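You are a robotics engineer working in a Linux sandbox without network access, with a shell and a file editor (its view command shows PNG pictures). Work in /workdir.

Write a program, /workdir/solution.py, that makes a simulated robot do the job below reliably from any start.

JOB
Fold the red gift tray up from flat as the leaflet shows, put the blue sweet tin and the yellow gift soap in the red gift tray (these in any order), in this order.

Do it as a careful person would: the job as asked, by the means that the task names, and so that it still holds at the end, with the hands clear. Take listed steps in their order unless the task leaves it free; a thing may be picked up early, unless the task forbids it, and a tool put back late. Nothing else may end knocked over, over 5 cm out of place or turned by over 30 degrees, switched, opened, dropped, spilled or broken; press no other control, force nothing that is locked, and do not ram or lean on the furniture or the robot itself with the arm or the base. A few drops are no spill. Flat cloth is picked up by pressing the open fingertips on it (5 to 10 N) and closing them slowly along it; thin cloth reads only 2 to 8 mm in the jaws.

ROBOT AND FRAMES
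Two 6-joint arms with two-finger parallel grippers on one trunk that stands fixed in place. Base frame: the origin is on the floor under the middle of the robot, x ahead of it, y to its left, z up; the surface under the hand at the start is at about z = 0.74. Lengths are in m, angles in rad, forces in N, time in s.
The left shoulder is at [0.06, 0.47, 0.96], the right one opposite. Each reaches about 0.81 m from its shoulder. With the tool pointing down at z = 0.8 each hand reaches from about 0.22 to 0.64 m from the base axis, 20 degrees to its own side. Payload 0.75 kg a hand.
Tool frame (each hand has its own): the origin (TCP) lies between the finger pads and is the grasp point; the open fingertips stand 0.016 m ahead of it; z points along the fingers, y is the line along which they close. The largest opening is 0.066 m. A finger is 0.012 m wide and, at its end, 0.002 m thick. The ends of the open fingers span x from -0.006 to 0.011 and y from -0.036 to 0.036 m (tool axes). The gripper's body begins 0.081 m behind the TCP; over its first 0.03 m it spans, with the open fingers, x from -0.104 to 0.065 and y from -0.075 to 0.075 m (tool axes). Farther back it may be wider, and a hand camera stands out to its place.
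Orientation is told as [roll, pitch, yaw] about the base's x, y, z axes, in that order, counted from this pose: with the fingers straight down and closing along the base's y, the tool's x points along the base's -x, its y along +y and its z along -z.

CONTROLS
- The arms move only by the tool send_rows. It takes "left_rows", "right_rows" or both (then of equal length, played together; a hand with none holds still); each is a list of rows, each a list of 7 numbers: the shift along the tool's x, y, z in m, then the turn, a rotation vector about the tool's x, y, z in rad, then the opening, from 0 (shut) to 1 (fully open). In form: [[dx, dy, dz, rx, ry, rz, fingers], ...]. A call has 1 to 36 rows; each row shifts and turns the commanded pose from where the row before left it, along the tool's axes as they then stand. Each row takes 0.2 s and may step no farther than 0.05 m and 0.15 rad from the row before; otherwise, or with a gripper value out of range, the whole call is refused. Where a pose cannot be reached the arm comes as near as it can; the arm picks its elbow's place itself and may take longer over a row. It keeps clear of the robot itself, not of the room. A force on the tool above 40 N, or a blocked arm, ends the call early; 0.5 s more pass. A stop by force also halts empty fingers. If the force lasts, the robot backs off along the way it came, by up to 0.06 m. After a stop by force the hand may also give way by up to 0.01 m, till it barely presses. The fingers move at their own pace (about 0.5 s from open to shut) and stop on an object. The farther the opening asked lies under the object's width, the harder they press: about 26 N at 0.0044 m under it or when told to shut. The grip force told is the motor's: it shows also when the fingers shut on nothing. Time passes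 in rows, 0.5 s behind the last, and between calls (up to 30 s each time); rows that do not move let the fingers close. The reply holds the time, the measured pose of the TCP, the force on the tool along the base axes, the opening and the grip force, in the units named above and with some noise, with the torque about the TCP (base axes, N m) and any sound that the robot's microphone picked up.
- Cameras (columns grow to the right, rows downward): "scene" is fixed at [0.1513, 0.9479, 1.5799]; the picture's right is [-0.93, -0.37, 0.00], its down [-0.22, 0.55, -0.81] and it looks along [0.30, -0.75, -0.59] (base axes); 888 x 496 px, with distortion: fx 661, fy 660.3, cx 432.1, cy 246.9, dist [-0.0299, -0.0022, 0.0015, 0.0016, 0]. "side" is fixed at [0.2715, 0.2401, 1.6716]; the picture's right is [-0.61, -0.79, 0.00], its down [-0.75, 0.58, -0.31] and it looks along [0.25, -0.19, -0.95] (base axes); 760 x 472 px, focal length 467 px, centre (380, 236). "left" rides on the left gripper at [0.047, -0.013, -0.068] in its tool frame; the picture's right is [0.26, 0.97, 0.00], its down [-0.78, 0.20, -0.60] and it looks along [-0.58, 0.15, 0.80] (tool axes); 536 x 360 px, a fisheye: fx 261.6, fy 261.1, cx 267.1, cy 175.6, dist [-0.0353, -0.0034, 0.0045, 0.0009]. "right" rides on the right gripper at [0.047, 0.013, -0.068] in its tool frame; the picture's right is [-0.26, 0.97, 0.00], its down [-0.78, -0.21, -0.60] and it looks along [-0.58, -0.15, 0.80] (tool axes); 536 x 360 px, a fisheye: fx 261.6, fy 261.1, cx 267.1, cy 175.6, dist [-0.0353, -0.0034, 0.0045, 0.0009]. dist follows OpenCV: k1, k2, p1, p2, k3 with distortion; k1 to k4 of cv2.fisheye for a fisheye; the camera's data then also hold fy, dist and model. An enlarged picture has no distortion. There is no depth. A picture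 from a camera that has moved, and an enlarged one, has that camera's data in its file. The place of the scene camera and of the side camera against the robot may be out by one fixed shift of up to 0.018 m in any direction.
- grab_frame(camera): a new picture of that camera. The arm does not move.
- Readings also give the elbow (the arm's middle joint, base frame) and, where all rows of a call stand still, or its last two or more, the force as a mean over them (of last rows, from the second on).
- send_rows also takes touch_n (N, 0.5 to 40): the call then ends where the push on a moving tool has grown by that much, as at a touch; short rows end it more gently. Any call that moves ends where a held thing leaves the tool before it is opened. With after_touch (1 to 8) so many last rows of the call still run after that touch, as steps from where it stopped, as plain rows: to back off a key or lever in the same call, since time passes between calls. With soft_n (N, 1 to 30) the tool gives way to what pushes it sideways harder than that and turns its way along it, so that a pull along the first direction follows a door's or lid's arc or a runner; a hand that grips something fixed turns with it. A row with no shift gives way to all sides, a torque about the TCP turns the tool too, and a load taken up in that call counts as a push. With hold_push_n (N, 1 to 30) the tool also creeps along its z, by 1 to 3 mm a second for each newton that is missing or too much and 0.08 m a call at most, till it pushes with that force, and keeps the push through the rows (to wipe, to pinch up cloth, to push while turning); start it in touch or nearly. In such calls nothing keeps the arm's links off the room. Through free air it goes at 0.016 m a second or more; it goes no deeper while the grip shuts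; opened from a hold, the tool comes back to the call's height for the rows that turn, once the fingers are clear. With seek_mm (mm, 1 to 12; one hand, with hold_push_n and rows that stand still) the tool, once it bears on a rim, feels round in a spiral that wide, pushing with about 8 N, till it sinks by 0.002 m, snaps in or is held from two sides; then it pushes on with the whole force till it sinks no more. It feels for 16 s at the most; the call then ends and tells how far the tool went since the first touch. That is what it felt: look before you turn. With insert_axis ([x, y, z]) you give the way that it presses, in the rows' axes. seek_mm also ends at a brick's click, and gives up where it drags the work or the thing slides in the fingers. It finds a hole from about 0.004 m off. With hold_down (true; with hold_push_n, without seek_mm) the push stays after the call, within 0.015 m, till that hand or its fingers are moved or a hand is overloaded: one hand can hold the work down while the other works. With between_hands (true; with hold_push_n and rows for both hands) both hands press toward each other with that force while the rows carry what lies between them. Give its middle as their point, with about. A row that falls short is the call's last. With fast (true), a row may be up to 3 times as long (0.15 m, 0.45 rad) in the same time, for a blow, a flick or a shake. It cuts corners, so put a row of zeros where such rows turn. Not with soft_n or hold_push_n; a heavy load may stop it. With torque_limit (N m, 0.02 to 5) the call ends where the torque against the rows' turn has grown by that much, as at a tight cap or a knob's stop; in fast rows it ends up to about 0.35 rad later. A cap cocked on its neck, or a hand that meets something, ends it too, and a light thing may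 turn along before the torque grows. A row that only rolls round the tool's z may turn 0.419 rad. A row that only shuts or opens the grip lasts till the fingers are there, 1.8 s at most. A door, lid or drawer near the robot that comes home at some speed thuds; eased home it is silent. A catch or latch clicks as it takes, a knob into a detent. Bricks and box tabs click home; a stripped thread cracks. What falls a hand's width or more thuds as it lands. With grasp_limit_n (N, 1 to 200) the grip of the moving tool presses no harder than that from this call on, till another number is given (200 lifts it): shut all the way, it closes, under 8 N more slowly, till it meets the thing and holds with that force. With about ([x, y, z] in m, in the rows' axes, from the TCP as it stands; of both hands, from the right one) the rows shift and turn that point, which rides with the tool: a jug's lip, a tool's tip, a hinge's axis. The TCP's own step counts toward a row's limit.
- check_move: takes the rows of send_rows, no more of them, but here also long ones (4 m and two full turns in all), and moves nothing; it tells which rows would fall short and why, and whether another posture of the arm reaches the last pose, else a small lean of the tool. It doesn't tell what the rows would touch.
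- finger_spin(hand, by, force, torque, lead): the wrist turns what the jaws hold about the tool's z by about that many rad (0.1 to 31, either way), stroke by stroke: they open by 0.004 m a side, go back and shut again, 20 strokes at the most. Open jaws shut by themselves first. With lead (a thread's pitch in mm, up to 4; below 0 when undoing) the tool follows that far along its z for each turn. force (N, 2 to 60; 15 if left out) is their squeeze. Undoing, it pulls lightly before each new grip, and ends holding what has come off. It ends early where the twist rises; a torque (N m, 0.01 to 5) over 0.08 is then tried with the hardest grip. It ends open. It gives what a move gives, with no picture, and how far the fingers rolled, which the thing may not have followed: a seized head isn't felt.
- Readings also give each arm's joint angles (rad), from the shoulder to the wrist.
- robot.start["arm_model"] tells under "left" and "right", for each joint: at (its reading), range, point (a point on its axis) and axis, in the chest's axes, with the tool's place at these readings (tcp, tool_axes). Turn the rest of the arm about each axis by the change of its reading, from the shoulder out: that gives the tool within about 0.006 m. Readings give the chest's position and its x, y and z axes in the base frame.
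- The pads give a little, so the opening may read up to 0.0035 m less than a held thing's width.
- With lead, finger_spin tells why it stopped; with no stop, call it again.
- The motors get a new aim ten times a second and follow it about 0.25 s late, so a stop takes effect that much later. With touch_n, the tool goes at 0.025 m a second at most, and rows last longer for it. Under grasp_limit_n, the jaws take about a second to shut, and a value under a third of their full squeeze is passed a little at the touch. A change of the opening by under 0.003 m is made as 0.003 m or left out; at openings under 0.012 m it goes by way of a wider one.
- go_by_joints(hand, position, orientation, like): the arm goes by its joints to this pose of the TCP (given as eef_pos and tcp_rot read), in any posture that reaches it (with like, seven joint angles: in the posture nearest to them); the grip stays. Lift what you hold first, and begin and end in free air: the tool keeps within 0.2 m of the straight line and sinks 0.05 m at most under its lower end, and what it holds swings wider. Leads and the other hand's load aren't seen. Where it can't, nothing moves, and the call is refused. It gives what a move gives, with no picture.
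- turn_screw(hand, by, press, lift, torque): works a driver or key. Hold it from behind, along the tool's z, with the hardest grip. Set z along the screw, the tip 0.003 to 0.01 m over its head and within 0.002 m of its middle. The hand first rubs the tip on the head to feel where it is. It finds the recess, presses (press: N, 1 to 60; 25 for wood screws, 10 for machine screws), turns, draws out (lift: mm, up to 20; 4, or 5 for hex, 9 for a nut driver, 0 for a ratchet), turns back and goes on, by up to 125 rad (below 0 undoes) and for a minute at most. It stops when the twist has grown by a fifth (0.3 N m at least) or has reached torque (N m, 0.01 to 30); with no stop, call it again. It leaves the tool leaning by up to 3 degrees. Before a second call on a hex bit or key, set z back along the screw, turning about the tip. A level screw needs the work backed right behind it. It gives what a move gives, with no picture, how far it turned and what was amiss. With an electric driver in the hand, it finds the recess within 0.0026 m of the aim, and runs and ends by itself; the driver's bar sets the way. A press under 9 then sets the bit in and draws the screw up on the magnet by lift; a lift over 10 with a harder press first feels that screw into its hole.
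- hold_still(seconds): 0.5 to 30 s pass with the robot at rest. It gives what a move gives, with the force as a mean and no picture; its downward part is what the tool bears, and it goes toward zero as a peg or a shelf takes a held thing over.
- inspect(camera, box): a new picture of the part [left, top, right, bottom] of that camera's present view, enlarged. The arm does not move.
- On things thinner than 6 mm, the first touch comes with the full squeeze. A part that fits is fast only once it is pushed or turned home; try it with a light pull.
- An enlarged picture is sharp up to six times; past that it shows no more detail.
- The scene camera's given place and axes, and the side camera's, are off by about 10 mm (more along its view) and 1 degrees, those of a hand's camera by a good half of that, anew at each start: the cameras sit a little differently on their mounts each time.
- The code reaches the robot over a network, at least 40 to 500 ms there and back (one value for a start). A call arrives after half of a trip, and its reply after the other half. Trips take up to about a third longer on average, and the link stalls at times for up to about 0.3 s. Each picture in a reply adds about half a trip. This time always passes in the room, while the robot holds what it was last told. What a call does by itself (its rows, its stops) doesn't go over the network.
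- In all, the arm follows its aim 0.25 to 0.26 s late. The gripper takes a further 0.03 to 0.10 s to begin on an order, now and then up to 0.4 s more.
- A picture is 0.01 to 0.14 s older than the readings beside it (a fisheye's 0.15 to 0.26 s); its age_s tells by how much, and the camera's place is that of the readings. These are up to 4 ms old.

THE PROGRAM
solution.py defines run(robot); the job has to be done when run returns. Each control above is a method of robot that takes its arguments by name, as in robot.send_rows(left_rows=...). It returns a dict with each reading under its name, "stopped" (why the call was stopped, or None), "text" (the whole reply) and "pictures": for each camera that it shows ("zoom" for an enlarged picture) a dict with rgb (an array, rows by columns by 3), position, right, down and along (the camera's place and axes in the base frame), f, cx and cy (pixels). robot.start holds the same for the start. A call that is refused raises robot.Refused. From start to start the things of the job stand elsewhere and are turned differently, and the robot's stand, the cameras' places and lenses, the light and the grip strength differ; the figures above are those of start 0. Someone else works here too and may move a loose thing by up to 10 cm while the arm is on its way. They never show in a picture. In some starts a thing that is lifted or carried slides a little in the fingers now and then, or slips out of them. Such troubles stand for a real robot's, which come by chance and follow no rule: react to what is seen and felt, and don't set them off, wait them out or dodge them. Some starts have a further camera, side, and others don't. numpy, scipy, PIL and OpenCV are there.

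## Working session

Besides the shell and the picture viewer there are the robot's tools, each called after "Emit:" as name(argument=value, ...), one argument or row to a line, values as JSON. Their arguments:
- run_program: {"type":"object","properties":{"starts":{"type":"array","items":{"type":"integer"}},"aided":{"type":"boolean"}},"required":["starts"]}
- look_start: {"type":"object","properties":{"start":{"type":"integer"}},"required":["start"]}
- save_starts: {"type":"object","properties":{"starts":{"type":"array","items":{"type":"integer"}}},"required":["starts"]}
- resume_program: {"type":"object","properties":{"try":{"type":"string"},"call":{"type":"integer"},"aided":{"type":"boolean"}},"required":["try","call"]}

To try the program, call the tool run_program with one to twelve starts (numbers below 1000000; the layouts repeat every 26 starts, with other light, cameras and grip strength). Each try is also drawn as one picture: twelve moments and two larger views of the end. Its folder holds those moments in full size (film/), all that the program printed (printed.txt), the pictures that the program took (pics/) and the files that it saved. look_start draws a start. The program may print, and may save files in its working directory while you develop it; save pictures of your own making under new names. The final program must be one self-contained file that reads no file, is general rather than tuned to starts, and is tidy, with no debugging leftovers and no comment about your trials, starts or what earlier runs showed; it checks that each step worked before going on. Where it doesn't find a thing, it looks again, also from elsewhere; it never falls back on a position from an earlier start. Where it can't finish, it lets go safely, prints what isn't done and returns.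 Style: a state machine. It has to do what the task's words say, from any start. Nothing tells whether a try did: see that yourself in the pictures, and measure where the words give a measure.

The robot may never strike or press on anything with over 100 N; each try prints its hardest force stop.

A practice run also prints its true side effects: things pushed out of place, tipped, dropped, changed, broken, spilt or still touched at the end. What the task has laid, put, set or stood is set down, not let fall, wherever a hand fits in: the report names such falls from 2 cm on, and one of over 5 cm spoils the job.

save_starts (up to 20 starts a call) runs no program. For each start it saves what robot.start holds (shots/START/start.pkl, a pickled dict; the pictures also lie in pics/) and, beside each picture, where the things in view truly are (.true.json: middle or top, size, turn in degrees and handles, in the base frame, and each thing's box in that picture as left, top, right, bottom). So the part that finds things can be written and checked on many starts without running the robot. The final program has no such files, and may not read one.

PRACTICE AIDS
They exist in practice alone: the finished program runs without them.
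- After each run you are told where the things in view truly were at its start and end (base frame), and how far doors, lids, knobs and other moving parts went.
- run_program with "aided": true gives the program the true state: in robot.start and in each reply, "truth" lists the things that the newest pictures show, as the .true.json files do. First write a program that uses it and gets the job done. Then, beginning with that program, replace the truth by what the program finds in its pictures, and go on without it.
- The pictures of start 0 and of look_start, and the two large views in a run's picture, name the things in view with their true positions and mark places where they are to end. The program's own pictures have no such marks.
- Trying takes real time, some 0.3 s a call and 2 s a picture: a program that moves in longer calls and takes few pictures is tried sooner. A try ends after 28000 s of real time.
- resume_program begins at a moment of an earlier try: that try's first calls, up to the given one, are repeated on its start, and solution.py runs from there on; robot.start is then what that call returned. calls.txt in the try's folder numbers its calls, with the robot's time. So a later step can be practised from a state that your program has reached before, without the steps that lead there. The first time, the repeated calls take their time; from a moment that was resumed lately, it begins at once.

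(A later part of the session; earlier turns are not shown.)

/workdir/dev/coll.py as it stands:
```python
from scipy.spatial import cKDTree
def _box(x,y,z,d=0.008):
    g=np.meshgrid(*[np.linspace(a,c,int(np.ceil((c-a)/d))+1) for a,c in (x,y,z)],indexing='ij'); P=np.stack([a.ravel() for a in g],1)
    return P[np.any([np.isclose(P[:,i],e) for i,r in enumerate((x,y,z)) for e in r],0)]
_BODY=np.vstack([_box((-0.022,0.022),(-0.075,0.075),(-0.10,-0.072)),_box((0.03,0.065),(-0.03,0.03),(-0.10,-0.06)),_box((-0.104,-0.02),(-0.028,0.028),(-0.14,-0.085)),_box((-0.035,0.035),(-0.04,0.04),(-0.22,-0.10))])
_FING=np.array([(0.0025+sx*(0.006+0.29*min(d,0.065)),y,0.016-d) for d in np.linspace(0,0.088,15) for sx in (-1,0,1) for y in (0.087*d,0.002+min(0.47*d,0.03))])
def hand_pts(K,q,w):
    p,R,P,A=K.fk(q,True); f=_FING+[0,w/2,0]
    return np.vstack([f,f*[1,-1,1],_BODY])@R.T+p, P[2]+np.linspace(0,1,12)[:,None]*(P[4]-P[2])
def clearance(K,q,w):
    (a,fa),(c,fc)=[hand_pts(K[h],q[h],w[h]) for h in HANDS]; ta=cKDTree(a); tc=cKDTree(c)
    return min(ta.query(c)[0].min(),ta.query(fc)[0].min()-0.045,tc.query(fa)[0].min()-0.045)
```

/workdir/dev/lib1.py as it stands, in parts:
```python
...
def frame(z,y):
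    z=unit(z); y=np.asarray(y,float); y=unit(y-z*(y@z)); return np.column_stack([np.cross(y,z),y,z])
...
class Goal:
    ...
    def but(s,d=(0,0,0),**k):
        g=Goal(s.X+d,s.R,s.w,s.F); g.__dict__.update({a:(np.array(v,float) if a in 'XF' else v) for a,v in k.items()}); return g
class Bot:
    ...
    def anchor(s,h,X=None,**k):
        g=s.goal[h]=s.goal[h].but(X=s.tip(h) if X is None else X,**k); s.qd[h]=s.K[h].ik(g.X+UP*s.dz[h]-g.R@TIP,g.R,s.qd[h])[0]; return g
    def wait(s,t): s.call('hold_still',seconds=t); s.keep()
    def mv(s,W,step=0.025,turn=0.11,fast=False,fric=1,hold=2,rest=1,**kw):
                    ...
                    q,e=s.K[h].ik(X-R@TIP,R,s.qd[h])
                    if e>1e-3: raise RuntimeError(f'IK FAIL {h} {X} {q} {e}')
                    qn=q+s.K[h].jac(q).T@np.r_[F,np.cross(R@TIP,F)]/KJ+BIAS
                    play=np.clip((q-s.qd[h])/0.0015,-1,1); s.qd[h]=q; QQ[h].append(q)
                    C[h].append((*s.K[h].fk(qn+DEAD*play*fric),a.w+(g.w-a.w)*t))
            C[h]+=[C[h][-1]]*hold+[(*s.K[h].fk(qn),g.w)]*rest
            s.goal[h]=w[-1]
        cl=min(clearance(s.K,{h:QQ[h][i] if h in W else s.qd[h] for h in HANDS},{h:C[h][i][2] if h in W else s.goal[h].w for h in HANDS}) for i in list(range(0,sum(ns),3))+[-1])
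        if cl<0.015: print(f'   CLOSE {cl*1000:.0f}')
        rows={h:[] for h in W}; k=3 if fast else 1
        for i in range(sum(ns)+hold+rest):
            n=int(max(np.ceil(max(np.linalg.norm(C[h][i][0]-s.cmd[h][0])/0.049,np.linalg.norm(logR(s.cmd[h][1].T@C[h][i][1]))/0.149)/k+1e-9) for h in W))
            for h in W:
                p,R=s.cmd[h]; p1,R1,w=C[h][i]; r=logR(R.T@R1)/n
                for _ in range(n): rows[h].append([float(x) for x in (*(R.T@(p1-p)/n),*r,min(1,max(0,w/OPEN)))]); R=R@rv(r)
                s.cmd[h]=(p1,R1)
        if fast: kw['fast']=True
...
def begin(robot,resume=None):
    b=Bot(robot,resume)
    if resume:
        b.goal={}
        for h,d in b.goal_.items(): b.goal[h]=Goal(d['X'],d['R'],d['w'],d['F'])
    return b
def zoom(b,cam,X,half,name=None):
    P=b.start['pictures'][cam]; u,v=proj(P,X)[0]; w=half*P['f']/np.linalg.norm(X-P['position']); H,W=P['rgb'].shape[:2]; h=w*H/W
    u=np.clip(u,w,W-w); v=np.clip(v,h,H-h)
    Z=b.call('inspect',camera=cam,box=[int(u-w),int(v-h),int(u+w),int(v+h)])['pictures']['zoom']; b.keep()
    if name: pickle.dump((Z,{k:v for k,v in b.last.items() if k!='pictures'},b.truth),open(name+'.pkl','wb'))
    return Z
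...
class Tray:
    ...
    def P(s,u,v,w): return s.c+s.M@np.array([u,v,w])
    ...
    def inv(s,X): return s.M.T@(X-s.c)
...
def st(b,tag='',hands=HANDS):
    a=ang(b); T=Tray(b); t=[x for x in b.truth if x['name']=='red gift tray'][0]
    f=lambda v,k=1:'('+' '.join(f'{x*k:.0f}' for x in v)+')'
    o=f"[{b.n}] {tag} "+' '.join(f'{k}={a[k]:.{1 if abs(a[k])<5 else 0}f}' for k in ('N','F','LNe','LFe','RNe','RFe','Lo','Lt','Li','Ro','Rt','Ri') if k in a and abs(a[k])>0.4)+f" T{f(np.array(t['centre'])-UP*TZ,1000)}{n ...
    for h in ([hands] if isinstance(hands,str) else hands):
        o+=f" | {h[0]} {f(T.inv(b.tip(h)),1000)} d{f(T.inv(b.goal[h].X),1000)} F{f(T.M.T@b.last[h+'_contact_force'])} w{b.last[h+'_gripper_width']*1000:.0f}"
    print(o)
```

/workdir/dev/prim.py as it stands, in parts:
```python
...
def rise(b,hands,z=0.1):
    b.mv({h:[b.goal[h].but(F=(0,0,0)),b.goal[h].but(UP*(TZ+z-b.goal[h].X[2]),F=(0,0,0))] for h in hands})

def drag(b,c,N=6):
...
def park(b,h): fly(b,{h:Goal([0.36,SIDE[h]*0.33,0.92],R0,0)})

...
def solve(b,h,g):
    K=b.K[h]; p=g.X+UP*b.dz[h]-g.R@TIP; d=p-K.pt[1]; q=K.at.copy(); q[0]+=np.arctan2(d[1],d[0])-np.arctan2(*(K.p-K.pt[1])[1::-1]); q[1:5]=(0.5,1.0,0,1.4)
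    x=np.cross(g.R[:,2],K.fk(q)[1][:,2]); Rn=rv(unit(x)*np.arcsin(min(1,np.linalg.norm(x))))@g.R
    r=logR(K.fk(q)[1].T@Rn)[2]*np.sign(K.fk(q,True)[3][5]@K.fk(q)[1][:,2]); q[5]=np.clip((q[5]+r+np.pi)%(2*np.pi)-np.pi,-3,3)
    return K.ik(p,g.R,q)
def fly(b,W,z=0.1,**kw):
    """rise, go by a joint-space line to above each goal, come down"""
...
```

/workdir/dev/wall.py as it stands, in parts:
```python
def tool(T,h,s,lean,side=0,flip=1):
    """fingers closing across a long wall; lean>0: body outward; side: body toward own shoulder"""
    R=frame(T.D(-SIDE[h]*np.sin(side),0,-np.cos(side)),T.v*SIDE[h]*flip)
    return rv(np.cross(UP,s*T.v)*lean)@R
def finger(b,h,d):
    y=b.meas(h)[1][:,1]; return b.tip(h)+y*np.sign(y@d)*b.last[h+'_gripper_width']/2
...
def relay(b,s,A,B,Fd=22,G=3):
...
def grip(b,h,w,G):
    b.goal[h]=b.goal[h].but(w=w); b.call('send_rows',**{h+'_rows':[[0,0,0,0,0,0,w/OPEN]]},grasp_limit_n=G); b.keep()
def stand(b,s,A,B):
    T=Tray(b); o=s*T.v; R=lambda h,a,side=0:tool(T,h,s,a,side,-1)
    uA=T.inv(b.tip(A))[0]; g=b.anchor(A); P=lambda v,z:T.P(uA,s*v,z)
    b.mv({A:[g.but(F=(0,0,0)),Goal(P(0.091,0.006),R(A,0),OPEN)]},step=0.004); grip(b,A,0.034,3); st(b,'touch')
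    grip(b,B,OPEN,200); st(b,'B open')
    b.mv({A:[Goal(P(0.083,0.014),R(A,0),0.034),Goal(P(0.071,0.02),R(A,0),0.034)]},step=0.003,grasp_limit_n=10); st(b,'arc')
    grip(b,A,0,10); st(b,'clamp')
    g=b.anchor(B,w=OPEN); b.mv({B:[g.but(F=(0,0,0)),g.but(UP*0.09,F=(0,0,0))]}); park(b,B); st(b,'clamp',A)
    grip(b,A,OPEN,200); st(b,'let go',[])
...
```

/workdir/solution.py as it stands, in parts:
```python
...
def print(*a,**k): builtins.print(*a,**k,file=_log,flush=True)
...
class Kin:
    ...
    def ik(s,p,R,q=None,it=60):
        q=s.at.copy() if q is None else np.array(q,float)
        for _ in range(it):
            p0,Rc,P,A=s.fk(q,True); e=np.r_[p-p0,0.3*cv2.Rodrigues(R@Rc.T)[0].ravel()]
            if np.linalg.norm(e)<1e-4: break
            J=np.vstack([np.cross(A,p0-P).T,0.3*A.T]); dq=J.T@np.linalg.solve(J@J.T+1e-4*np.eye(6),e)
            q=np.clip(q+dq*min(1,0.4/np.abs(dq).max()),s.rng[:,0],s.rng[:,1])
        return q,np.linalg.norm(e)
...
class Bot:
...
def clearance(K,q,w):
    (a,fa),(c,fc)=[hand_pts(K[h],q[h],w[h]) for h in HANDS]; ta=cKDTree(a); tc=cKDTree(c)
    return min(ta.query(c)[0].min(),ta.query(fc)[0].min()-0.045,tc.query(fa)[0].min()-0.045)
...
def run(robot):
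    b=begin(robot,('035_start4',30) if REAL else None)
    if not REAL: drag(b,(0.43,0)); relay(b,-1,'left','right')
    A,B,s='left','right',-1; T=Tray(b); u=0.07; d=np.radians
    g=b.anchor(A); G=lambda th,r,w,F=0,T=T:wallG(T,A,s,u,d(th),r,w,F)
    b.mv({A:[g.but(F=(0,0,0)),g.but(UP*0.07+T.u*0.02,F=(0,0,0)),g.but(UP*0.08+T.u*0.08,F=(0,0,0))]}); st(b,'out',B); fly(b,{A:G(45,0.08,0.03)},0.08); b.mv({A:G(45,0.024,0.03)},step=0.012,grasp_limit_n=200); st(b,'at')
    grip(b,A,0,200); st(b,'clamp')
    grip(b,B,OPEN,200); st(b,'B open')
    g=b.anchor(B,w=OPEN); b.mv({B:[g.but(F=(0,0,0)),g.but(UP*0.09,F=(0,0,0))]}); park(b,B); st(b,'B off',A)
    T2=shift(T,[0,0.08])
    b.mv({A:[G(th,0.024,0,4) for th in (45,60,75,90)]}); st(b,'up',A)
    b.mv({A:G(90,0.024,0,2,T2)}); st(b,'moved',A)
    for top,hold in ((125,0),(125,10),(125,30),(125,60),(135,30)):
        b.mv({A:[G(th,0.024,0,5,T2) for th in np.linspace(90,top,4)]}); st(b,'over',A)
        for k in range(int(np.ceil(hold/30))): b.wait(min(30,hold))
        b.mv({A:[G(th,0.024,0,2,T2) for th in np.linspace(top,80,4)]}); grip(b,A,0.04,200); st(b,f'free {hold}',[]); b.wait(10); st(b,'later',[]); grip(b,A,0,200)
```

```bash
cd /workdir; cat $(ls -d runs/* | tail -1)/log.txt
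```

```text
[31] out N=42 LNe=0.5 T(447 0 1)0/0 | r (-91 -84 16) d(-91 -90 16) F(-9 -20 28) w62
[33] at N=42 LNe=0.5 T(448 0 1)0/0 | l (72 -88 18) d(70 -90 18) F(-3 0 -2) w30 | r (-91 -84 16) d(-91 -91 16) F(1 -8 31) w62
[34] clamp N=43 LNe=0.5 RFe=1.9 Ro=2.0 T(452 -2 5)-1/2 | l (73 -94 18) d(70 -95 18) F(-4 2 -0) w1 | r (-91 -85 17) d(-91 -93 16) F(1 -8 30) w62
[35] B open N=42 LNe=0.5 RFe=2.1 Ro=2.2 T(452 -2 5)-1/2 | l (73 -94 18) d(70 -95 18) F(-0 1 1) w1 | r (-91 -85 17) d(-91 -93 16) F(-1 -8 32) w62
[37] B off N=41 LNe=0.5 RNe=0.6 RFe=2.3 Ro=2.4 T(453 -2 6)-2/2 | l (72 -95 18) d(69 -97 18) F(-0 -0 0) w1
[38] up N=86 LNe=0.5 RNe=0.6 RFe=1.2 Ro=0.9 T(450 7 1)-3/0 | l (59 -76 29) d(59 -78 25) F(-1 -0 6) w1
[39] moved N=87 LNe=0.5 RNe=0.6 RFe=1.2 Ro=0.9 T(447 85 1)-4/0 | l (60 -76 28) d(60 -76 25) F(1 -3 1) w1
[40] over N=122 LNe=0.5 RFe=1.2 Ro=0.5 T(446 91 1)-2/0 | l (55 -56 27) d(57 -59 21) F(-3 3 10) w1
[42] free 0 N=64 LNe=0.5 RFe=1.2 Ro=0.5 T(449 86 1)-4/0
[43] later N=64 LNe=0.5 RFe=1.2 Ro=0.5 T(449 86 1)-4/0
[45] over N=123 LNe=0.5 RFe=1.2 Ro=0.5 T(447 91 1)-3/0 | l (54 -55 30) d(56 -61 21) F(-6 10 14) w1
[48] free 10 N=72 LNe=0.5 RFe=1.2 Ro=0.5 T(451 87 1)-4/0
[49] later N=72 LNe=0.5 RFe=1.2 Ro=0.5 T(451 87 1)-4/0
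[51] over N=122 LNe=0.5 RFe=1.2 Ro=0.5 T(447 92 1)-2/0 | l (54 -55 29) d(56 -60 21) F(-1 3 11) w1
[54] free 30 N=73 LNe=0.5 RFe=1.2 T(450 87 1)-3/0
[55] later N=73 LNe=0.5 RFe=1.2 T(450 87 1)-3/0
[57] over N=123 LNe=0.5 RFe=1.2 T(447 92 1)-2/0 | l (54 -55 29) d(56 -60 21) F(-4 6 12) w1
[61] free 60 N=73 LNe=0.5 RFe=1.2 T(450 87 1)-4/0
[62] later N=73 LNe=0.5 RFe=1.2 T(450 87 1)-4/0
[64] over N=133 RFe=1.2 T(446 94 1)-2/0 | l (54 -51 26) d(54 -56 18) F(6 -11 11) w1
[67] free 30 N=77 RFe=1.2 T(451 87 1)-4/0
[68] later N=77 RFe=1.2 T(451 87 1)-4/0
```

```bash
cd /workdir/dev; python - <<'E'
s=open('wall.py').read()
s=s[:s.index('def stand(')]
s+='''
d=np.radians
def wallG(T,h,s,u,th,r,w,F=0,flip=1):
    o=s*T.v; return Goal(T.P(u,s*0.071,0.001)+r*(o*np.cos(th)+UP*np.sin(th)),tool(T,h,s,np.pi/2-th,0,flip),w,-UP*F)
def TT(x,y,a=0): return Tray(c=[x,y],u=[-np.sin(a),np.cos(a),0])
def takeover(b,A,B,u=0.0,r=0.026,top=128):
    s=-1; T=Tray(b); g=b.anchor(A); G=lambda th,r,w,F=0,T=T:wallG(T,A,s,u,d(th),r,w,F)
    b.mv({A:[g.but(F=(0,0,0)),g.but(UP*0.07+T.u*0.02,F=(0,0,0)),g.but(UP*0.08+T.u*0.08,F=(0,0,0))]}); fly(b,{A:G(45,0.08,0.03)},0.08); b.mv({A:G(45,r,0.03)},step=0.012,grasp_limit_n=200)
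    grip(b,A,0,200); grip(b,B,OPEN,200); st(b,'clamp')
    g=b.anchor(B,w=OPEN); b.mv({B:[g.but(F=(0,0,0)),g.but(UP*0.06-T.u*0.02,F=(0,0,0))]}); park(b,B)
    T2=TT(0.39,0.05)
    b.mv({A:[G(th,r,0,4) for th in (45,60,75,90)]+[G(90,r,0,2,T2)]})
    b.mv({A:[G(th,r,0,5,T2) for th in np.linspace(90,top,4)]}); st(b,'over',A); b.wait(15)
    b.mv({A:[G(th,r,0,2,T2) for th in np.linspace(top,80,4)]})
def turn(b,A,u=0.0,r=0.026):
    G=lambda th,T,z,F=0:wallG(T,A,-1,u,d(th),r,0,F).but(UP*z)
    g=b.goal[A]
    b.mv({A:[g.but(UP*0.08,F=(0,0,0))]+[G(88,TT(0.38,0.13,a),0.17) for a in np.linspace(0,np.pi,7)]+[G(95,TT(0.43,0.03,np.pi),0.06),G(105,TT(0.43,0.03,np.pi),0.0,3)]},turn=0.14); st(b,'down',A)
    grip(b,A,0.05,200); b.anchor(A); rise(b,[A]); st(b,'turned',[])
'''
open('wall.py','w').write(s)
E
cat > e17.py <<'E'
def run(robot):
    b=begin(robot,('037_start4',68) if REAL else None)
    A,B='left','right'
    if not REAL: drag(b,(0.43,0)); relay(b,-1,A,B); takeover(b,A,B)
    else:
        T=Tray(b); b.mv({A:wallG(T,A,-1,0,d(78),0.026,0.04)}); grip(b,A,0,200)
    turn(b,A)
    if relay(b,-1,A,B): takeover(b,A,B); grip(b,A,0.04,200); st(b,'free',A)
E
cat lib1.py coll.py prim.py wall.py e17.py > ../solution.py; python mock.py >/dev/null; grep CLOSE /tmp/mock/log.txt
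```

```text
Traceback (most recent call last):
  File "/workdir/dev/mock.py", line 31, in <module>
    M['run'](Robot()); print(open('log.txt').read()[-600:])
    ~~~~~~~~^^^^^^^^^
  File "/workdir/solution.py", line 304, in run
    turn(b,A)
    ~~~~^^^^^
  File "/workdir/solution.py", line 296, in turn
    b.mv({A:[g.but(UP*0.08,F=(0,0,0))]+[G(88,TT(0.38,0.13,a),0.17) for a in np.linspace(0,np.pi,7)]+[G(95,TT(0.43,0.03,np.pi),0.06),G(105,TT(0.43,0.03,np.pi),0.0,3)]},turn=0.14); st(b,'down',A)
    ~~~~^^^^^^^^^^^^^^^^^^^^^^^^^^^^^^^^^^^^^^^^^^^^^^^^^^^^^^^^^^^^^^^^^^^^^^^^^^^^^^^^^^^^^^^^^^^^^^^^^^^^^^^^^^^^^^^^^^^^^^^^^^^^^^^^^^^^^^^^^^^^^^^^^^^^^^^^^^^^^^^^^^^^^^^^^
  File "/workdir/solution.py", line 99, in mv
    if e>1e-3: raise RuntimeError(f'IK FAIL {h} {X} {q} {e}')
               ^^^^^^^^^^^^^^^^^^^^^^^^^^^^^^^^^^^^^^^^^^^^^^
RuntimeError: IK FAIL left [0.4987 0.03   0.8269] [ 0.8056  1.2186  0.2396 -0.0621  1.6198  2.3706] 0.057959198385273275
```

```bash
cd /workdir/dev; sed -i 's/G(95,TT(0.43,0.03,np.pi),0.06),G(105,TT(0.43,0.03,np.pi),0.0,3)/G(88,TT(0.40,0.09,np.pi),0.06),G(90,TT(0.40,0.09,np.pi),0.0,3)/' wall.py; sed -i 's/^    turn(b,A)$/    turn(b,A); drag(b,(0.43,0))/' e17.py; cat lib1.py coll.py prim.py wall.py e17.py > ../solution.py; python mock.py >/dev/null; grep CLOSE /tmp/mock/log.txt
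```

```text
(no output)
```

Emit:
resume_program(
  try="037_start4",
  call=68,
  aided=true,
)

```text
start 4: the program ran to its end; ended at 433 s after 46 calls; force stops 0; side effects: none; picture: runs/038_start4/film.png
truly, at the start (base frame, m): red gift tray middle [0.444, -0.026, 0.741], turned -85.0 degrees; blue sweet tin middle [0.352, 0.346, 0.76], turned 5.0 degrees; red gift tray inside top [0.448, -0.025, 0.742], turned -85.0 degrees; yellow gift soap middle [0.5, -0.3, 0.756], turned 172.0 degrees; red gift tray left inner wall middle [0.427, 0.162, 0.741], turned to 0.0 degrees (shut 90.0, open 0.0); red gift tray left wall top middle [0.429, 0.134, 0.741], turned to 0.0 degrees (shut 90.0, open 0.0); red gift tray left outer wall middle [0.432, 0.106, 0.741], turned to 0.0 degrees (shut 90.0, open 0.0); red gift tray left front ear middle [0.336, 0.1, 0.741], turned to 0.0 degrees (shut 90.0, open 0.0); red gift tray left back ear middle [0.527, 0.118, 0.741], turned to 0.0 degrees (shut 90.0, open 0.0); red gift tray right front ear middle [0.361, -0.169, 0.741], turned to 0.0 degrees (shut 90.0, open 0.0); red gift tray front wall middle [0.347, -0.034, 0.741], turned to 0.0 degrees (shut 90.0, open 0.0); red gift tray right outer wall middle [0.456, -0.157, 0.741], turned to 0.0 degrees (shut 90.0, open 0.0); red gift tray right wall top middle [0.459, -0.185, 0.741], turned to 0.0 degrees (shut 90.0, open 0.0); red gift tray right inner wall middle [0.462, -0.213, 0.741], turned to 0.0 degrees (shut 90.0, open 0.0); red gift tray back wall middle [0.541, -0.017, 0.741], turned to 0.0 degrees (shut 90.0, open 0.0); red gift tray right back ear middle [0.552, -0.151, 0.741], turned to 0.0 degrees (shut 90.0, open 0.0)
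truly, at the end (base frame, m): red gift tray middle [0.4, 0.057, 0.741], turned 87.0 degrees; blue sweet tin middle [0.352, 0.346, 0.76], turned 5.0 degrees; red gift tray inside top [0.396, 0.057, 0.742], turned 87.0 degrees; yellow gift soap middle [0.5, -0.3, 0.756], turned 172.0 degrees; red gift tray back wall middle [0.322, 0.061, 0.766], turned to 73.8 degrees (shut 90.0, open 0.0); red gift tray left back ear middle [0.315, -0.074, 0.765], turned to -0.0 degrees (shut 90.0, open 0.0); red gift tray right back ear middle [0.33, 0.196, 0.765], turned to 0.2 degrees (shut 90.0, open 0.0); red gift tray left outer wall middle [0.393, -0.075, 0.741], turned to 0.6 degrees (shut 90.0, open 0.0); red gift tray front wall middle [0.477, 0.053, 0.767], turned to 78.3 degrees (shut 90.0, open 0.0); red gift tray right outer wall middle [0.408, 0.189, 0.741], turned to 0.0 degrees (shut 90.0, open 0.0); red gift tray left wall top middle [0.391, -0.103, 0.742], turned to 0.9 degrees (shut 90.0, open 0.0); red gift tray right wall top middle [0.409, 0.217, 0.741], turned to -0.0 degrees (shut 90.0, open 0.0); red gift tray left inner wall middle [0.39, -0.131, 0.743], turned to 1.0 degrees (shut 90.0, open 0.0); red gift tray left front ear middle [0.469, -0.082, 0.765], turned to -0.2 degrees (shut 90.0, open 0.0); red gift tray right front ear middle [0.484, 0.187, 0.765], turned to -0.0 degrees (shut 90.0, open 0.0); red gift tray right inner wall middle [0.411, 0.245, 0.741], turned to -0.0 degrees (shut 90.0, open 0.0)
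truly, parts that move: red gift tray left inner wall turns from 90 (shut) to 0 (open) degrees: 0 at the start, 0 to 1.3 on the way, 1 at the end; red gift tray left wall top turns from 90 (shut) to 0 (open) degrees: 0 at the start, 0 to 1.3 on the way, 0.9 at the end; red gift tray left outer wall turns from 90 (shut) to 0 (open) degrees: 0 at the start, 0 to 1.6 on the way, 0.6 at the end; red gift tray left front ear turns from 90 (shut) to 0 (open) degrees: 0 at the start, -0.2 to 0.5 on the way, -0.2 at the end; red gift tray left back ear turns from 90 (shut) to 0 (open) degrees: 0 at the start, 0 to 1.8 on the way, -0 at the end; red gift tray right front ear turns from 90 (shut) to 0 (open) degrees: 0 at the start, -0.1 to 0.6 on the way, -0 at the end; red gift tray front wall turns from 90 (shut) to 0 (open) degrees: 0 at the start, 0 to 133.6 on the way, 78.3 at the end; red gift tray right outer wall turns from 90 (shut) to 0 (open) degrees: 0 at the start, -0.2 to 2.4 on the way, 0 at the end
```

```bash
cd /workdir; cat $(ls -d runs/* | tail -1)/log.txt
```

```text
[72] down F=91 LNe=1.0 RNe=1.2 Lo=0.6 Ro=0.8 Rt=1.3 Ri=1.3 T(405 100 1)-2/0 | l (-3 67 29) d(-8 66 27) F(6 -6 7) w1
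[74] turned F=79 LNe=1.0 RNe=1.2 Lo=0.6 Ro=0.8 Rt=1.3 Ri=1.3 T(405 99 1)-2/0
[79] dragged F=78 Rt=0.9 Ri=1.0 T(432 10 1)-1/0
[98] slid:0.1/s8[w66 q0.4 4,-0.0][w66 q0.6 3,0.2] a-0.04,-0.00:0.3/s9[w66 q-0.9 2,1.0][w65 q-0.9 0,-0.0] shut:0.4/s9[w64 q0.6 2,0.4][w65 q-0.9 0,0.0] up:3.7/s9[w63 q-1.0 1,4.2][w65 q-0.7 -0,0.2] up:6.1/s9[w63 q-1.0 1,6.4][w65 q-0.7 -1,0.2] B:6.1/s9[w63 q-1.2 1,6.6][w64 q-0.5 -1,0.2] open:6.2/s9[w64 q-0.6 2,6.8][w64 q-0.6 -1,0.2]
[102] 0.1:12.9/s10[w64 q-0.5 2,6.8][w64 q-0.9 -1,6.1] 0.2:20.0/s10[w64 q-0.5 2,6.8][w64 q-0.9 -2,12.6] 0.35:30.2/s10[w64 q-0.5 2,6.7][w63 q-0.8 -5,21.0] 0.5:41.0/s10[w64 q-0.5 2,6.6][w61 q-0.7 -11,29.4]
[107] clamp N=43 F=78 Ro=1.6 Rt=0.9 Ri=1.0 T(450 6 4)-7/2 | l (1 -96 17) d(-3 -98 19) F(-1 1 -0) w1 | r (-89 -85 17) d(-89 -95 16) F(-7 -13 30) w62
[111] over N=124 F=78 Ro=0.6 Rt=0.9 Ri=1.0 T(397 63 1)-1/0 | l (-14 -54 32) d(-14 -62 21) F(10 -9 13) w1
[114] free N=74 F=78 Ro=0.6 Rt=0.9 Ri=1.0 T(400 57 1)-3/0 | l (-8 -83 29) d(-11 -85 27) F(5 -3 0) w40
```

```bash
cd /workdir/dev; cat > ear.py <<'E'
def holdG(T,h,u,th=83,w=0,F=0,side=0.3,r=0.026):
    o=-T.v; th=d(th); return Goal(T.P(u,-0.071,0.001)+r*(o*np.cos(th)+UP*np.sin(th)),tool(T,h,-1,np.pi/2-th,side),w,-UP*F)
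def hold(b,h,u,F=5,**k):
    T=Tray(b); fly(b,{h:holdG(T,h,u,w=0.045,**k)},0.09); grip(b,h,0,200); b.mv({h:holdG(T,h,u,F=F,**k)})
def letgo(b,h,w=0.04,z=0.1):
    b.mv({h:b.goal[h].but(F=(0,0,0))},hold=0); grip(b,h,w,200); rise(b,[h],z)
def earG(T,h,s,phi,w,flip,th=82,r=0.036,z=0.028):
    e=SIDE[h]*T.u; up=s*T.v*np.cos(d(th))+UP*np.sin(d(th)); n=np.cross(e,up); n*=-np.sign(n@T.v*s)
    t=e*np.cos(d(phi))+n*np.sin(d(phi)); m=-e*np.sin(d(phi))+n*np.cos(d(phi))
    return Goal(T.P(SIDE[h]*0.103,s*0.071,0.001)+up*z+t*r,frame(-up,m*flip),w)
def ear(b,h,s,top=150):
    T=Tray(b); flip=min((1,-1),key=lambda f:abs(solve(b,h,earG(T,h,s,top/2,0,f))[0][5]))
    G=lambda p,w=0:earG(T,h,s,p,w,flip)
    fly(b,{h:G(0,0.045)},0.09); grip(b,h,0,200)
    b.mv({h:[G(p) for p in np.linspace(0,top,9)]},turn=0.14); st(b,'over'); b.wait(12)
    b.mv({h:[G(p) for p in np.linspace(top,88,4)]},turn=0.14); letgo(b,h,0.03); st(b,'ear',[])
E
cat > e18.py <<'E'
def run(robot):
    b=begin(robot,('038_start4',114) if REAL else None)
    if not REAL: drag(b,(0.40,0.057))
    else: rise(b,['left'])
    hold(b,'left',0.06); T=TT(0.385,0); b.mv({'left':holdG(T,'left',0.06,F=5)},step=0.015); st(b,'moved','left')
    if not REAL:
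        for t in b.truth:
            if t['name']=='red gift tray': t['centre']=[0.385,0,0.741]
    for A,B in (('left','right'),('right','left')):
        if A=='right': letgo(b,B); park(b,B); hold(b,A,-0.06)
        for s in (-1,1): ear(b,B,s)
        park(b,B)
    zoom(b,'scene',Tray(b).c,0.25)
E
cat lib1.py coll.py prim.py wall.py ear.py e18.py > ../solution.py; python mock.py >/dev/null; grep CLOSE /tmp/mock/log.txt
```

```text
   CLOSE 1
   CLOSE 1
   CLOSE 1
   CLOSE 1
```

```bash
cd /workdir/dev; cat /tmp/mock/log.txt | cut -c1-150
```

```text
[6] dragged  T(444 -26 1)5/0
[10] moved  T(400 57 1)0/0 | l (7 -91 23) d(3 -89 27) F(-0 0 0) w0
   CLOSE 1
[13] over  T(385 0 1)0/0 | l (64 -76 23) d(60 -74 27) F(-0 0 0) w0 | r (-71 -55 35) d(-72 -57 31) F(0 -0 0) w0
   CLOSE 1
[18] ear  T(385 0 1)0/0
[21] over  T(385 0 1)0/0 | l (64 -76 23) d(60 -74 27) F(-0 0 0) w0 | r (-72 59 35) d(-72 57 31) F(0 -0 0) w0
[26] ear  T(385 0 1)0/0
   CLOSE 1
[37] over  T(385 0 1)0/0 | l (71 -55 35) d(72 -57 31) F(-0 0 0) w0 | r (-64 -76 23) d(-60 -74 27) F(0 -0 0) w0
   CLOSE 1
[42] ear  T(385 0 1)0/0
[45] over  T(385 0 1)0/0 | l (72 59 35) d(72 57 31) F(-0 0 0) w0 | r (-64 -76 23) d(-60 -74 27) F(0 -0 0) w0
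[50] ear  T(385 0 1)0/0
```

```bash
cd /workdir/dev; sed -i 's/side=0.3,/side=0.45,/' ear.py; sed -i 's/0\.06,F=5/0.075,F=5/; s/,0\.06)/,0.075)/; s/-0\.06)/-0.075)/' e18.py; sed -i 's/if cl<0.015/if cl<0.02/' lib1.py; cat lib1.py coll.py prim.py wall.py ear.py e18.py > ../solution.py; python mock.py >/dev/null; grep CLOSE /tmp/mock/log.txt
```

```text
   CLOSE 9
   CLOSE 9
   CLOSE 9
   CLOSE 9
```

```bash
cd /workdir/dev; cat > t5.py <<'E'
import runpy,pickle,os,numpy as np
os.chdir('/tmp/mock'); M=runpy.run_path('/workdir/solution.py'); globals().update({k:v for k,v in M.items() if k!='print'})
class R: start=pickle.load(open('/workdir/runs/024_start4/start.pkl','rb'))
b=Bot(R); T=TT(0.385,0)
for hf in (1,-1):
  for side in (0.3,0.5,0.7):
    g=Goal(T.P(0.07,-0.074,0.027),tool(T,'left',-1,0.1,side,hf)); qa,e=solve(b,'left',g)
    o=f'hf{hf} side{side} q6 {qa[5]:.2f} e{e:.3f}'
    for s in (-1,1):
      for f in (1,-1):
        q,e=solve(b,'right',earG(T,'right',s,0,0,f)); c=[];E=[]
        for p in np.linspace(0,150,7):
            G=earG(T,'right',s,p,0,f); q,e=b.K['right'].ik(G.X-G.R@TIP,G.R,q); E.append(e); c.append(clearance(b.K,{'left':qa,'right':q},{'left':0,'right':0}))
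        o+=f' | s{s} f{f} '+(f'{min(c)*1000:.0f}' if max(E)<1e-3 else 'X')
    print(o)
E
python t5.py
```

```text
hf1 side0.3 q6 -0.77 e0.000 | s-1 f1 2 | s-1 f-1 10 | s1 f1 80 | s1 f-1 X
hf1 side0.5 q6 -1.49 e0.000 | s-1 f1 7 | s-1 f-1 35 | s1 f1 97 | s1 f-1 X
hf1 side0.7 q6 -2.42 e0.000 | s-1 f1 23 | s-1 f-1 63 | s1 f1 118 | s1 f-1 X
hf-1 side0.3 q6 2.35 e0.000 | s-1 f1 12 | s-1 f-1 36 | s1 f1 92 | s1 f-1 X
hf-1 side0.5 q6 1.60 e0.000 | s-1 f1 23 | s-1 f-1 54 | s1 f1 107 | s1 f-1 X
hf-1 side0.7 q6 0.68 e0.000 | s-1 f1 39 | s-1 f-1 74 | s1 f1 121 | s1 f-1 X
```

```bash
cd /workdir/dev; cat >> prim.py <<'E'
def score(b,h,P):
    q,e=solve(b,h,P[0]); c=0.04; o=OTHER[h]
    for g in P:
        q,e=b.K[h].ik(g.X-g.R@TIP,g.R,q)
        if e>1e-3: return -1
        c=min(c,clearance(b.K,{h:q,o:b.qd[o]},{h:g.w,o:b.goal[o].w}),0.02+(3.05-abs(q[5]))*0.05)
    return c
E
python - <<'E'
s=open('ear.py').read()
s=s.replace("side=0.45,","side=0.3,").replace("np.pi/2-th,side),w","np.pi/2-th,side,-1),w")
s=s.replace("flip=min((1,-1),key=lambda f:abs(solve(b,h,earG(T,h,s,top/2,0,f))[0][5]))","flip=max((1,-1),key=lambda f:score(b,h,[earG(T,h,s,p,0,f) for p in np.linspace(0,top,6)]))")
open('ear.py','w').write(s)
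E
cat lib1.py coll.py prim.py wall.py ear.py e18.py > ../solution.py; python mock.py >/dev/null; grep CLOSE /tmp/mock/log.txt
```

```text
(no output)
```

Emit:
resume_program(
  try="038_start4",
  call=114,
  aided=true,
)

```text
start 4: the program ran to its end; ended at 597 s after 47 calls; force stops 0; side effects: gift tray back is still touched; picture: runs/039_start4/film.png
truly, at the start (base frame, m): red gift tray middle [0.444, -0.026, 0.741], turned -85.0 degrees; blue sweet tin middle [0.352, 0.346, 0.76], turned 5.0 degrees; red gift tray inside top [0.448, -0.025, 0.742], turned -85.0 degrees; yellow gift soap middle [0.5, -0.3, 0.756], turned 172.0 degrees; red gift tray left inner wall middle [0.427, 0.162, 0.741], turned to 0.0 degrees (shut 90.0, open 0.0); red gift tray left wall top middle [0.429, 0.134, 0.741], turned to 0.0 degrees (shut 90.0, open 0.0); red gift tray left outer wall middle [0.432, 0.106, 0.741], turned to 0.0 degrees (shut 90.0, open 0.0); red gift tray left front ear middle [0.336, 0.1, 0.741], turned to 0.0 degrees (shut 90.0, open 0.0); red gift tray left back ear middle [0.527, 0.118, 0.741], turned to 0.0 degrees (shut 90.0, open 0.0); red gift tray right front ear middle [0.361, -0.169, 0.741], turned to 0.0 degrees (shut 90.0, open 0.0); red gift tray front wall middle [0.347, -0.034, 0.741], turned to 0.0 degrees (shut 90.0, open 0.0); red gift tray right outer wall middle [0.456, -0.157, 0.741], turned to 0.0 degrees (shut 90.0, open 0.0); red gift tray right wall top middle [0.459, -0.185, 0.741], turned to 0.0 degrees (shut 90.0, open 0.0); red gift tray right inner wall middle [0.462, -0.213, 0.741], turned to 0.0 degrees (shut 90.0, open 0.0); red gift tray back wall middle [0.541, -0.017, 0.741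], turned to 0.0 degrees (shut 90.0, open 0.0); red gift tray right back ear middle [0.552, -0.151, 0.741], turned to 0.0 degrees (shut 90.0, open 0.0)
truly, at the end (base frame, m): red gift tray middle [0.383, -0.006, 0.741], turned 85.0 degrees; blue sweet tin middle [0.352, 0.346, 0.76], turned 5.0 degrees; red gift tray inside top [0.379, -0.006, 0.742], turned 85.0 degrees; yellow gift soap middle [0.5, -0.3, 0.756], turned 172.0 degrees; red gift tray left back ear middle [0.331, -0.106, 0.77], turned to 88.9 degrees (shut 90.0, open 0.0); red gift tray back wall middle [0.308, 0.0, 0.767], turned to 81.1 degrees (shut 90.0, open 0.0); red gift tray left outer wall middle [0.372, -0.138, 0.741], turned to 0.5 degrees (shut 90.0, open 0.0); red gift tray left wall top middle [0.37, -0.166, 0.741], turned to 0.8 degrees (shut 90.0, open 0.0); red gift tray left front ear middle [0.419, -0.114, 0.771], turned to 87.9 degrees (shut 90.0, open 0.0); red gift tray left inner wall middle [0.367, -0.194, 0.743], turned to 0.9 degrees (shut 90.0, open 0.0); red gift tray front wall middle [0.458, -0.012, 0.767], turned to 78.9 degrees (shut 90.0, open 0.0); red gift tray right back ear middle [0.348, 0.1, 0.77], turned to 90.1 degrees (shut 90.0, open 0.0); red gift tray right front ear middle [0.436, 0.095, 0.771], turned to 86.8 degrees (shut 90.0, open 0.0); red gift tray right outer wall middle [0.393, 0.125, 0.741], turned to 0.3 degrees (shut 90.0, open 0.0); red gift tray right inner wall middle [0.398, 0.181, 0.741], turned to -0.0 degrees (shut 90.0, open 0.0); red gift tray right wall top middle [0.396, 0.153, 0.741], turned to -0.0 degrees (shut 90.0, open 0.0)
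truly, parts that move: red gift tray left inner wall turns from 90 (shut) to 0 (open) degrees: 0 at the start, 0 to 1.3 on the way, 0.9 at the end; red gift tray left wall top turns from 90 (shut) to 0 (open) degrees: 0 at the start, 0 to 1.3 on the way, 0.8 at the end; red gift tray left outer wall turns from 90 (shut) to 0 (open) degrees: 0 at the start, 0 to 1.6 on the way, 0.5 at the end; red gift tray left front ear turns from 90 (shut) to 0 (open) degrees: 0 at the start, -1.4 to 150.7 on the way, 87.9 at the end; red gift tray left back ear turns from 90 (shut) to 0 (open) degrees: 0 at the start, 0 to 150.4 on the way, 88.9 at the end; red gift tray right front ear turns from 90 (shut) to 0 (open) degrees: 0 at the start, -1.6 to 149.1 on the way, 86.8 at the end; red gift tray front wall turns from 90 (shut) to 0 (open) degrees: 0 at the start, 0 to 91.3 on the way, 78.9 at the end; red gift tray right outer wall turns from 90 (shut) to 0 (open) degrees: 0 at the start, -0.2 to 0.8 on the way, 0.3 at the end
```

```bash
cd /workdir; R=$(ls -d runs/* | tail -1); cat $R/log.txt; ls $R/pics | tail -3
```

```text
[119] moved N=80 F=78 Ro=0.6 Rt=0.9 Ri=1.0 T(382 -2 1)-4/0 | l (77 -73 29) d(72 -76 27) F(6 -1 5) w1
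[122] over N=81 F=78 RNe=150 Ro=0.5 Rt=0.9 Ri=1.0 T(383 -1 1)-3/0 | l (77 -73 29) d(72 -76 27) F(2 0 6) w1 | r (-72 -59 34) d(-72 -59 31) F(-2 -1 -0) w1
[127] ear N=80 F=78 RNe=89 Ro=0.5 Rt=0.9 Ri=1.0 T(383 -1 1)-3/0
[130] over N=80 F=84 RNe=89 RFe=151 Ro=0.5 Rt=0.9 Ri=1.0 T(384 0 1)-2/0 | l (77 -73 29) d(72 -76 27) F(0 1 5) w1 | r (-75 58 36) d(-74 55 31) F(1 3 3) w1
[135] ear N=80 F=80 RNe=89 RFe=88 Ro=0.5 Rt=0.9 Ri=1.0 T(383 -1 1)-3/0
   CLOSE 19
[146] over N=81 F=79 LNe=152 RNe=89 RFe=88 Ro=0.5 Rt=0.9 Ri=0.9 T(384 -7 2)-6/0 | l (69 -63 34) d(71 -63 31) F(-2 -2 1) w1 | r (-75 -75 30) d(-76 -78 27) F(1 1 4) w1
   CLOSE 19
[151] ear N=81 F=79 LNe=90 RNe=89 RFe=88 Ro=0.5 Rt=0.8 Ri=0.9 T(382 -6 1)-4/0
[154] over N=81 F=82 LNe=90 LFe=149 RNe=89 RFe=88 Ro=0.5 Rt=0.8 Ri=0.9 T(382 -5 1)-4/0 | l (66 52 31) d(71 57 31) F(-16 12 4) w1 | r (-74 -75 30) d(-75 -78 27) F(2 2 2) w1
[159] ear N=81 F=79 LNe=90 LFe=87 RNe=89 RFe=88 Ro=0.5 Rt=0.8 Ri=0.9 T(383 -6 1)-5/0
200_zoom.json
200_zoom.png
```

View /workdir/runs/039_start4/pics/200_zoom.png

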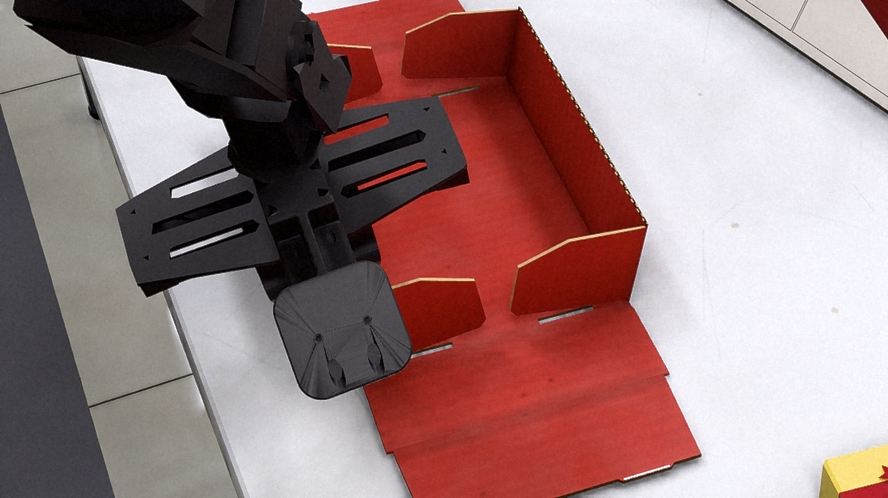

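```bash
cd /workdir/dev; cat > end.py <<'E'
def thing(b,n): return [x for x in b.truth if n in x['name']][0]
def move_thing(b,h,n,to):
    t=thing(b,n); c=np.array(t['centre']); y=np.array([0,1.,0])
    if 'soap' in n: a=d(t['yaw']); y=np.array([-np.sin(a),np.cos(a),0]); y*=np.sign(y[1])
    R=frame(-UP,y); X=np.array([*c[:2],TZ+0.008])
    fly(b,{h:Goal(X+UP*0.05,R,OPEN)},0.09); b.mv({h:Goal(X,R,OPEN)},step=0.012); grip(b,h,0.04,12); b.wait(0.5)
    fly(b,{h:Goal([*to,TZ+0.008],R,0.04)},0.09); st(b,'put',h); grip(b,h,OPEN,200); rise(b,[h])
def endG(T,h,u,z,lean,w,flip=1,finger=0,F=(0,0,0),v=0):
    """u: distance from the middle toward this hand's end; lean>0: body outward; finger +1: outer (lower) one"""
    e=SIDE[h]*T.u; R=frame(-e*np.sin(lean)-UP*np.cos(lean),e*flip); return Goal(T.P(SIDE[h]*u,v,z),R,w,F,finger*flip)
def flap(b,h):
    T=Tray(b); o=[]
    for x in b.truth:
        if 'inner wall' in x['name']:
            p=T.inv(np.array(x['centre']))
            if p[0]*SIDE[h]>0: return f'flap({p[0]*1000:.0f} {p[2]*1000:.0f})'
def lift_end(b,B,A):
    T=Tray(b); L=0.8; f=1; G=lambda u,z,w=OPEN,F=(0,0,0):endG(T,B,u,z,L,w,f,1,F)
    fly(b,{B:G(0.228,0.015)},0.09); b.mv({B:G(0.228,0,F=-UP*5)},step=0.005); b.dz[B]+=finger(b,B,SIDE[B]*T.u)[2]-TZ; b.anchor(B); st(b,f'landed dz{b.dz[B]:.4f} q{b.q(B)}',B)
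    g=b.goal[A]; b.mv({A:g.but(UP*0.032,F=(0,0,0))},step=0.01); st(b,'lifted '+flap(b,B),A)
    b.mv({B:G(0.18,0.002)},step=0.01); st(b,'under '+flap(b,B),B)
    b.mv({A:g.but(F=-UP*8)},step=0.01); st(b,'lowered '+flap(b,B),A)
    def C(ao,ai,r=0.026,w=0): return endG(T,B,0.1055+0.054*np.cos(d(ao))+r*np.cos(d(ai)),0.001+0.054*np.sin(d(ao))+r*np.sin(d(ai)),d(90-ai),w,f)
    b.mv({B:[C(5,44,w=0.012)]},step=0.006); grip(b,B,0,200); st(b,'clamped',B)
    for p in ((30,60),(60,80),(88,100)): b.mv({B:C(*p)},step=0.012); st(b,str(p),B)
    b.wait(12); b.mv({B:C(60,65)},step=0.012); grip(b,B,0.04,200); st(b,'free',[])
    b.mv({B:C(60,65,0.08,0.04)})
E
cat > e19.py <<'E'
def run(robot):
    b=begin(robot,('039_start4',161) if REAL else None)
    if not REAL: drag(b,(0.385,0)); park(b,'left'); hold(b,'right',-0.075)
    move_thing(b,'left','tin',(0.53,0.39))
    lift_end(b,'left','right')
    zoom(b,'scene',Tray(b).P(0.1,0,0.03),0.2)
E
tail -3 ../runs/039_start4/calls.txt | cut -c1-150; cat lib1.py coll.py prim.py wall.py ear.py end.py e19.py > ../solution.py; python mock.py >/dev/null; grep -E "CLOSE|landed" /tmp/mock/log.txt
```

```text
159 592.8 s send_rows
160 596.9 s send_rows
161 597.0 s inspect
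[19] landed dz0.0000 q[ 0.3235  0.5722  2.1133  1.4044  0.7478 -0.9104]  T(385 0 1)0/0 | l (208 -1 23) d(208 -1 23) F(-0 0 0) w66
```

Emit:
resume_program(
  try="039_start4",
  call=161,
  aided=true,
)

```text
start 4: the program ran to its end; ended at 651 s after 22 calls; force stops 0; side effects: gift tray back is still touched; picture: runs/040_start4/film.png
truly, at the start (base frame, m): red gift tray middle [0.444, -0.026, 0.741], turned -85.0 degrees; blue sweet tin middle [0.352, 0.346, 0.76], turned 5.0 degrees; red gift tray inside top [0.448, -0.025, 0.742], turned -85.0 degrees; yellow gift soap middle [0.5, -0.3, 0.756], turned 172.0 degrees; red gift tray left inner wall middle [0.427, 0.162, 0.741], turned to 0.0 degrees (shut 90.0, open 0.0); red gift tray left wall top middle [0.429, 0.134, 0.741], turned to 0.0 degrees (shut 90.0, open 0.0); red gift tray left outer wall middle [0.432, 0.106, 0.741], turned to 0.0 degrees (shut 90.0, open 0.0); red gift tray left front ear middle [0.336, 0.1, 0.741], turned to 0.0 degrees (shut 90.0, open 0.0); red gift tray left back ear middle [0.527, 0.118, 0.741], turned to 0.0 degrees (shut 90.0, open 0.0); red gift tray right front ear middle [0.361, -0.169, 0.741], turned to 0.0 degrees (shut 90.0, open 0.0); red gift tray front wall middle [0.347, -0.034, 0.741], turned to 0.0 degrees (shut 90.0, open 0.0); red gift tray right outer wall middle [0.456, -0.157, 0.741], turned to 0.0 degrees (shut 90.0, open 0.0); red gift tray right wall top middle [0.459, -0.185, 0.741], turned to 0.0 degrees (shut 90.0, open 0.0); red gift tray right inner wall middle [0.462, -0.213, 0.741], turned to 0.0 degrees (shut 90.0, open 0.0); red gift tray back wall middle [0.541, -0.017, 0.741], turned to 0.0 degrees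 (shut 90.0, open 0.0); red gift tray right back ear middle [0.552, -0.151, 0.741], turned to 0.0 degrees (shut 90.0, open 0.0)
truly, at the end (base frame, m): red gift tray middle [0.382, -0.009, 0.741], turned 85.0 degrees; blue sweet tin middle [0.531, 0.39, 0.76], turned 6.0 degrees; red gift tray inside top [0.378, -0.009, 0.742], turned 85.0 degrees; yellow gift soap middle [0.5, -0.3, 0.756], turned 172.0 degrees; red gift tray left back ear middle [0.329, -0.109, 0.77], turned to 88.9 degrees (shut 90.0, open 0.0); red gift tray right inner wall middle [0.396, 0.152, 0.801], turned to 9.3 degrees (shut 90.0, open 0.0); red gift tray back wall middle [0.307, -0.002, 0.767], turned to 81.4 degrees (shut 90.0, open 0.0); red gift tray right wall top middle [0.395, 0.137, 0.778], turned to 5.2 degrees (shut 90.0, open 0.0); red gift tray left outer wall middle [0.37, -0.14, 0.741], turned to 0.6 degrees (shut 90.0, open 0.0); red gift tray left wall top middle [0.367, -0.169, 0.742], turned to 0.8 degrees (shut 90.0, open 0.0); red gift tray left front ear middle [0.417, -0.117, 0.771], turned to 87.9 degrees (shut 90.0, open 0.0); red gift tray right outer wall middle [0.393, 0.116, 0.759], turned to 42.1 degrees (shut 90.0, open 0.0); red gift tray right back ear middle [0.348, 0.098, 0.77], turned to 90.1 degrees (shut 90.0, open 0.0); red gift tray right front ear middle [0.436, 0.092, 0.771], turned to 86.8 degrees (shut 90.0, open 0.0); red gift tray left inner wall middle [0.365, -0.196, 0.743], turned to 0.9 degrees (shut 90.0, open 0.0); red gift tray front wall middle [0.457, -0.016, 0.767], turned to 78.9 degrees (shut 90.0, open 0.0)
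truly, parts that move: red gift tray left inner wall turns from 90 (shut) to 0 (open) degrees: 0 at the start, 0 to 1 on the way, 0.9 at the end; red gift tray left wall top turns from 90 (shut) to 0 (open) degrees: 0 at the start, 0 to 0.9 on the way, 0.8 at the end; red gift tray left outer wall turns from 90 (shut) to 0 (open) degrees: 0 at the start, 0 to 1.8 on the way, 0.6 at the end; red gift tray left front ear turns from 90 (shut) to 0 (open) degrees: 0 at the start, -1.4 to 150.7 on the way, 87.9 at the end; red gift tray left back ear turns from 90 (shut) to 0 (open) degrees: 0 at the start, 0 to 150.4 on the way, 88.9 at the end; red gift tray right front ear turns from 90 (shut) to 0 (open) degrees: 0 at the start, -1.6 to 149.1 on the way, 86.8 at the end; red gift tray front wall turns from 90 (shut) to 0 (open) degrees: 0 at the start, 0 to 84 on the way, 78.9 at the end; red gift tray right outer wall turns from 90 (shut) to 0 (open) degrees: 0 at the start, 0 to 76.2 on the way, 42.1 at the end
```

```bash
cd /workdir; R=$(ls -d runs/* | tail -1); cat $R/log.txt | sed 's/LNe.*RFe=..//'; cp $R/pics/$(ls $R/pics | grep zoom.png | tail -1) pics/a.png
```

```text
[166] put N=81 F=79  Ro=0.5 Rt=0.8 Ri=0.9 T(382 -6 1)-4/0 | l (406 119 10) d(405 120 8) F(-1 5 2) w53
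[170] landed dz0.0067 q[ 0.319  0.578  2.025  1.278  0.801 -0.803] N=82 F=79  Ro=0.5 Rt=0.8 Ri=0.9 T(381 -6 1)-4/0 | l (208 2 23) d(208 2 23) F(5 -2 11) w65
[171] lifted flap(188 17) N=70 F=79  Ro=0.5 Rt=0.8 Ri=0.9 T(379 -6 16)-4/12 | r (-74 -73 60) d(-74 -75 59) F(3 3 -2) w1
[172] under flap(187 29) N=70 F=79  Lo=7 Lt=3.8 Li=3.4 Ro=0.5 Rt=0.8 Ri=0.9 T(379 -8 16)-5/12 | l (161 0 27) d(159 0 26) F(0 0 -2) w66
[173] lowered flap(186 21) N=82 F=79  Lo=10 Lt=6 Li=5 Rt=0.8 Ri=0.9 T(379 -9 1)-5/0 | r (-75 -74 30) d(-72 -74 27) F(-4 -1 14) w1
[175] clamped N=84 F=79  Lo=5 Lt=18 Li=23 Rt=0.8 Ri=0.9 T(379 -8 4)-4/2 | l (181 1 24) d(180 3 24) F(-2 1 0) w1
[176] (30, 60) N=85 F=79  Lo=24 Lt=16 Li=22 Ro=0.7 Rt=0.8 Ri=0.9 T(381 -9 7)-6/4 | l (168 -9 49) d(168 -5 51) F(-3 -2 -5) w1
[177] (60, 80) N=87 F=79  Lo=46 Lt=15 Li=22 Ro=1.5 Rt=0.8 Ri=0.9 T(385 -13 11)-8/6 | l (144 -18 71) d(143 -14 73) F(-0 -3 -2) w1
[178] (88, 100) N=85 F=79  Lo=75 Lt=12 Li=16 Ro=1.8 Rt=0.8 Ri=0.9 T(389 -16 9)-10/4 | l (111 -24 79) d(111 -19 81) F(1 -3 -1) w1
[181] free N=82 F=79  Lo=42 Lt=5 Li=9 Ro=0.6 Rt=0.8 Ri=0.9 T(382 -9 1)-5/0
```

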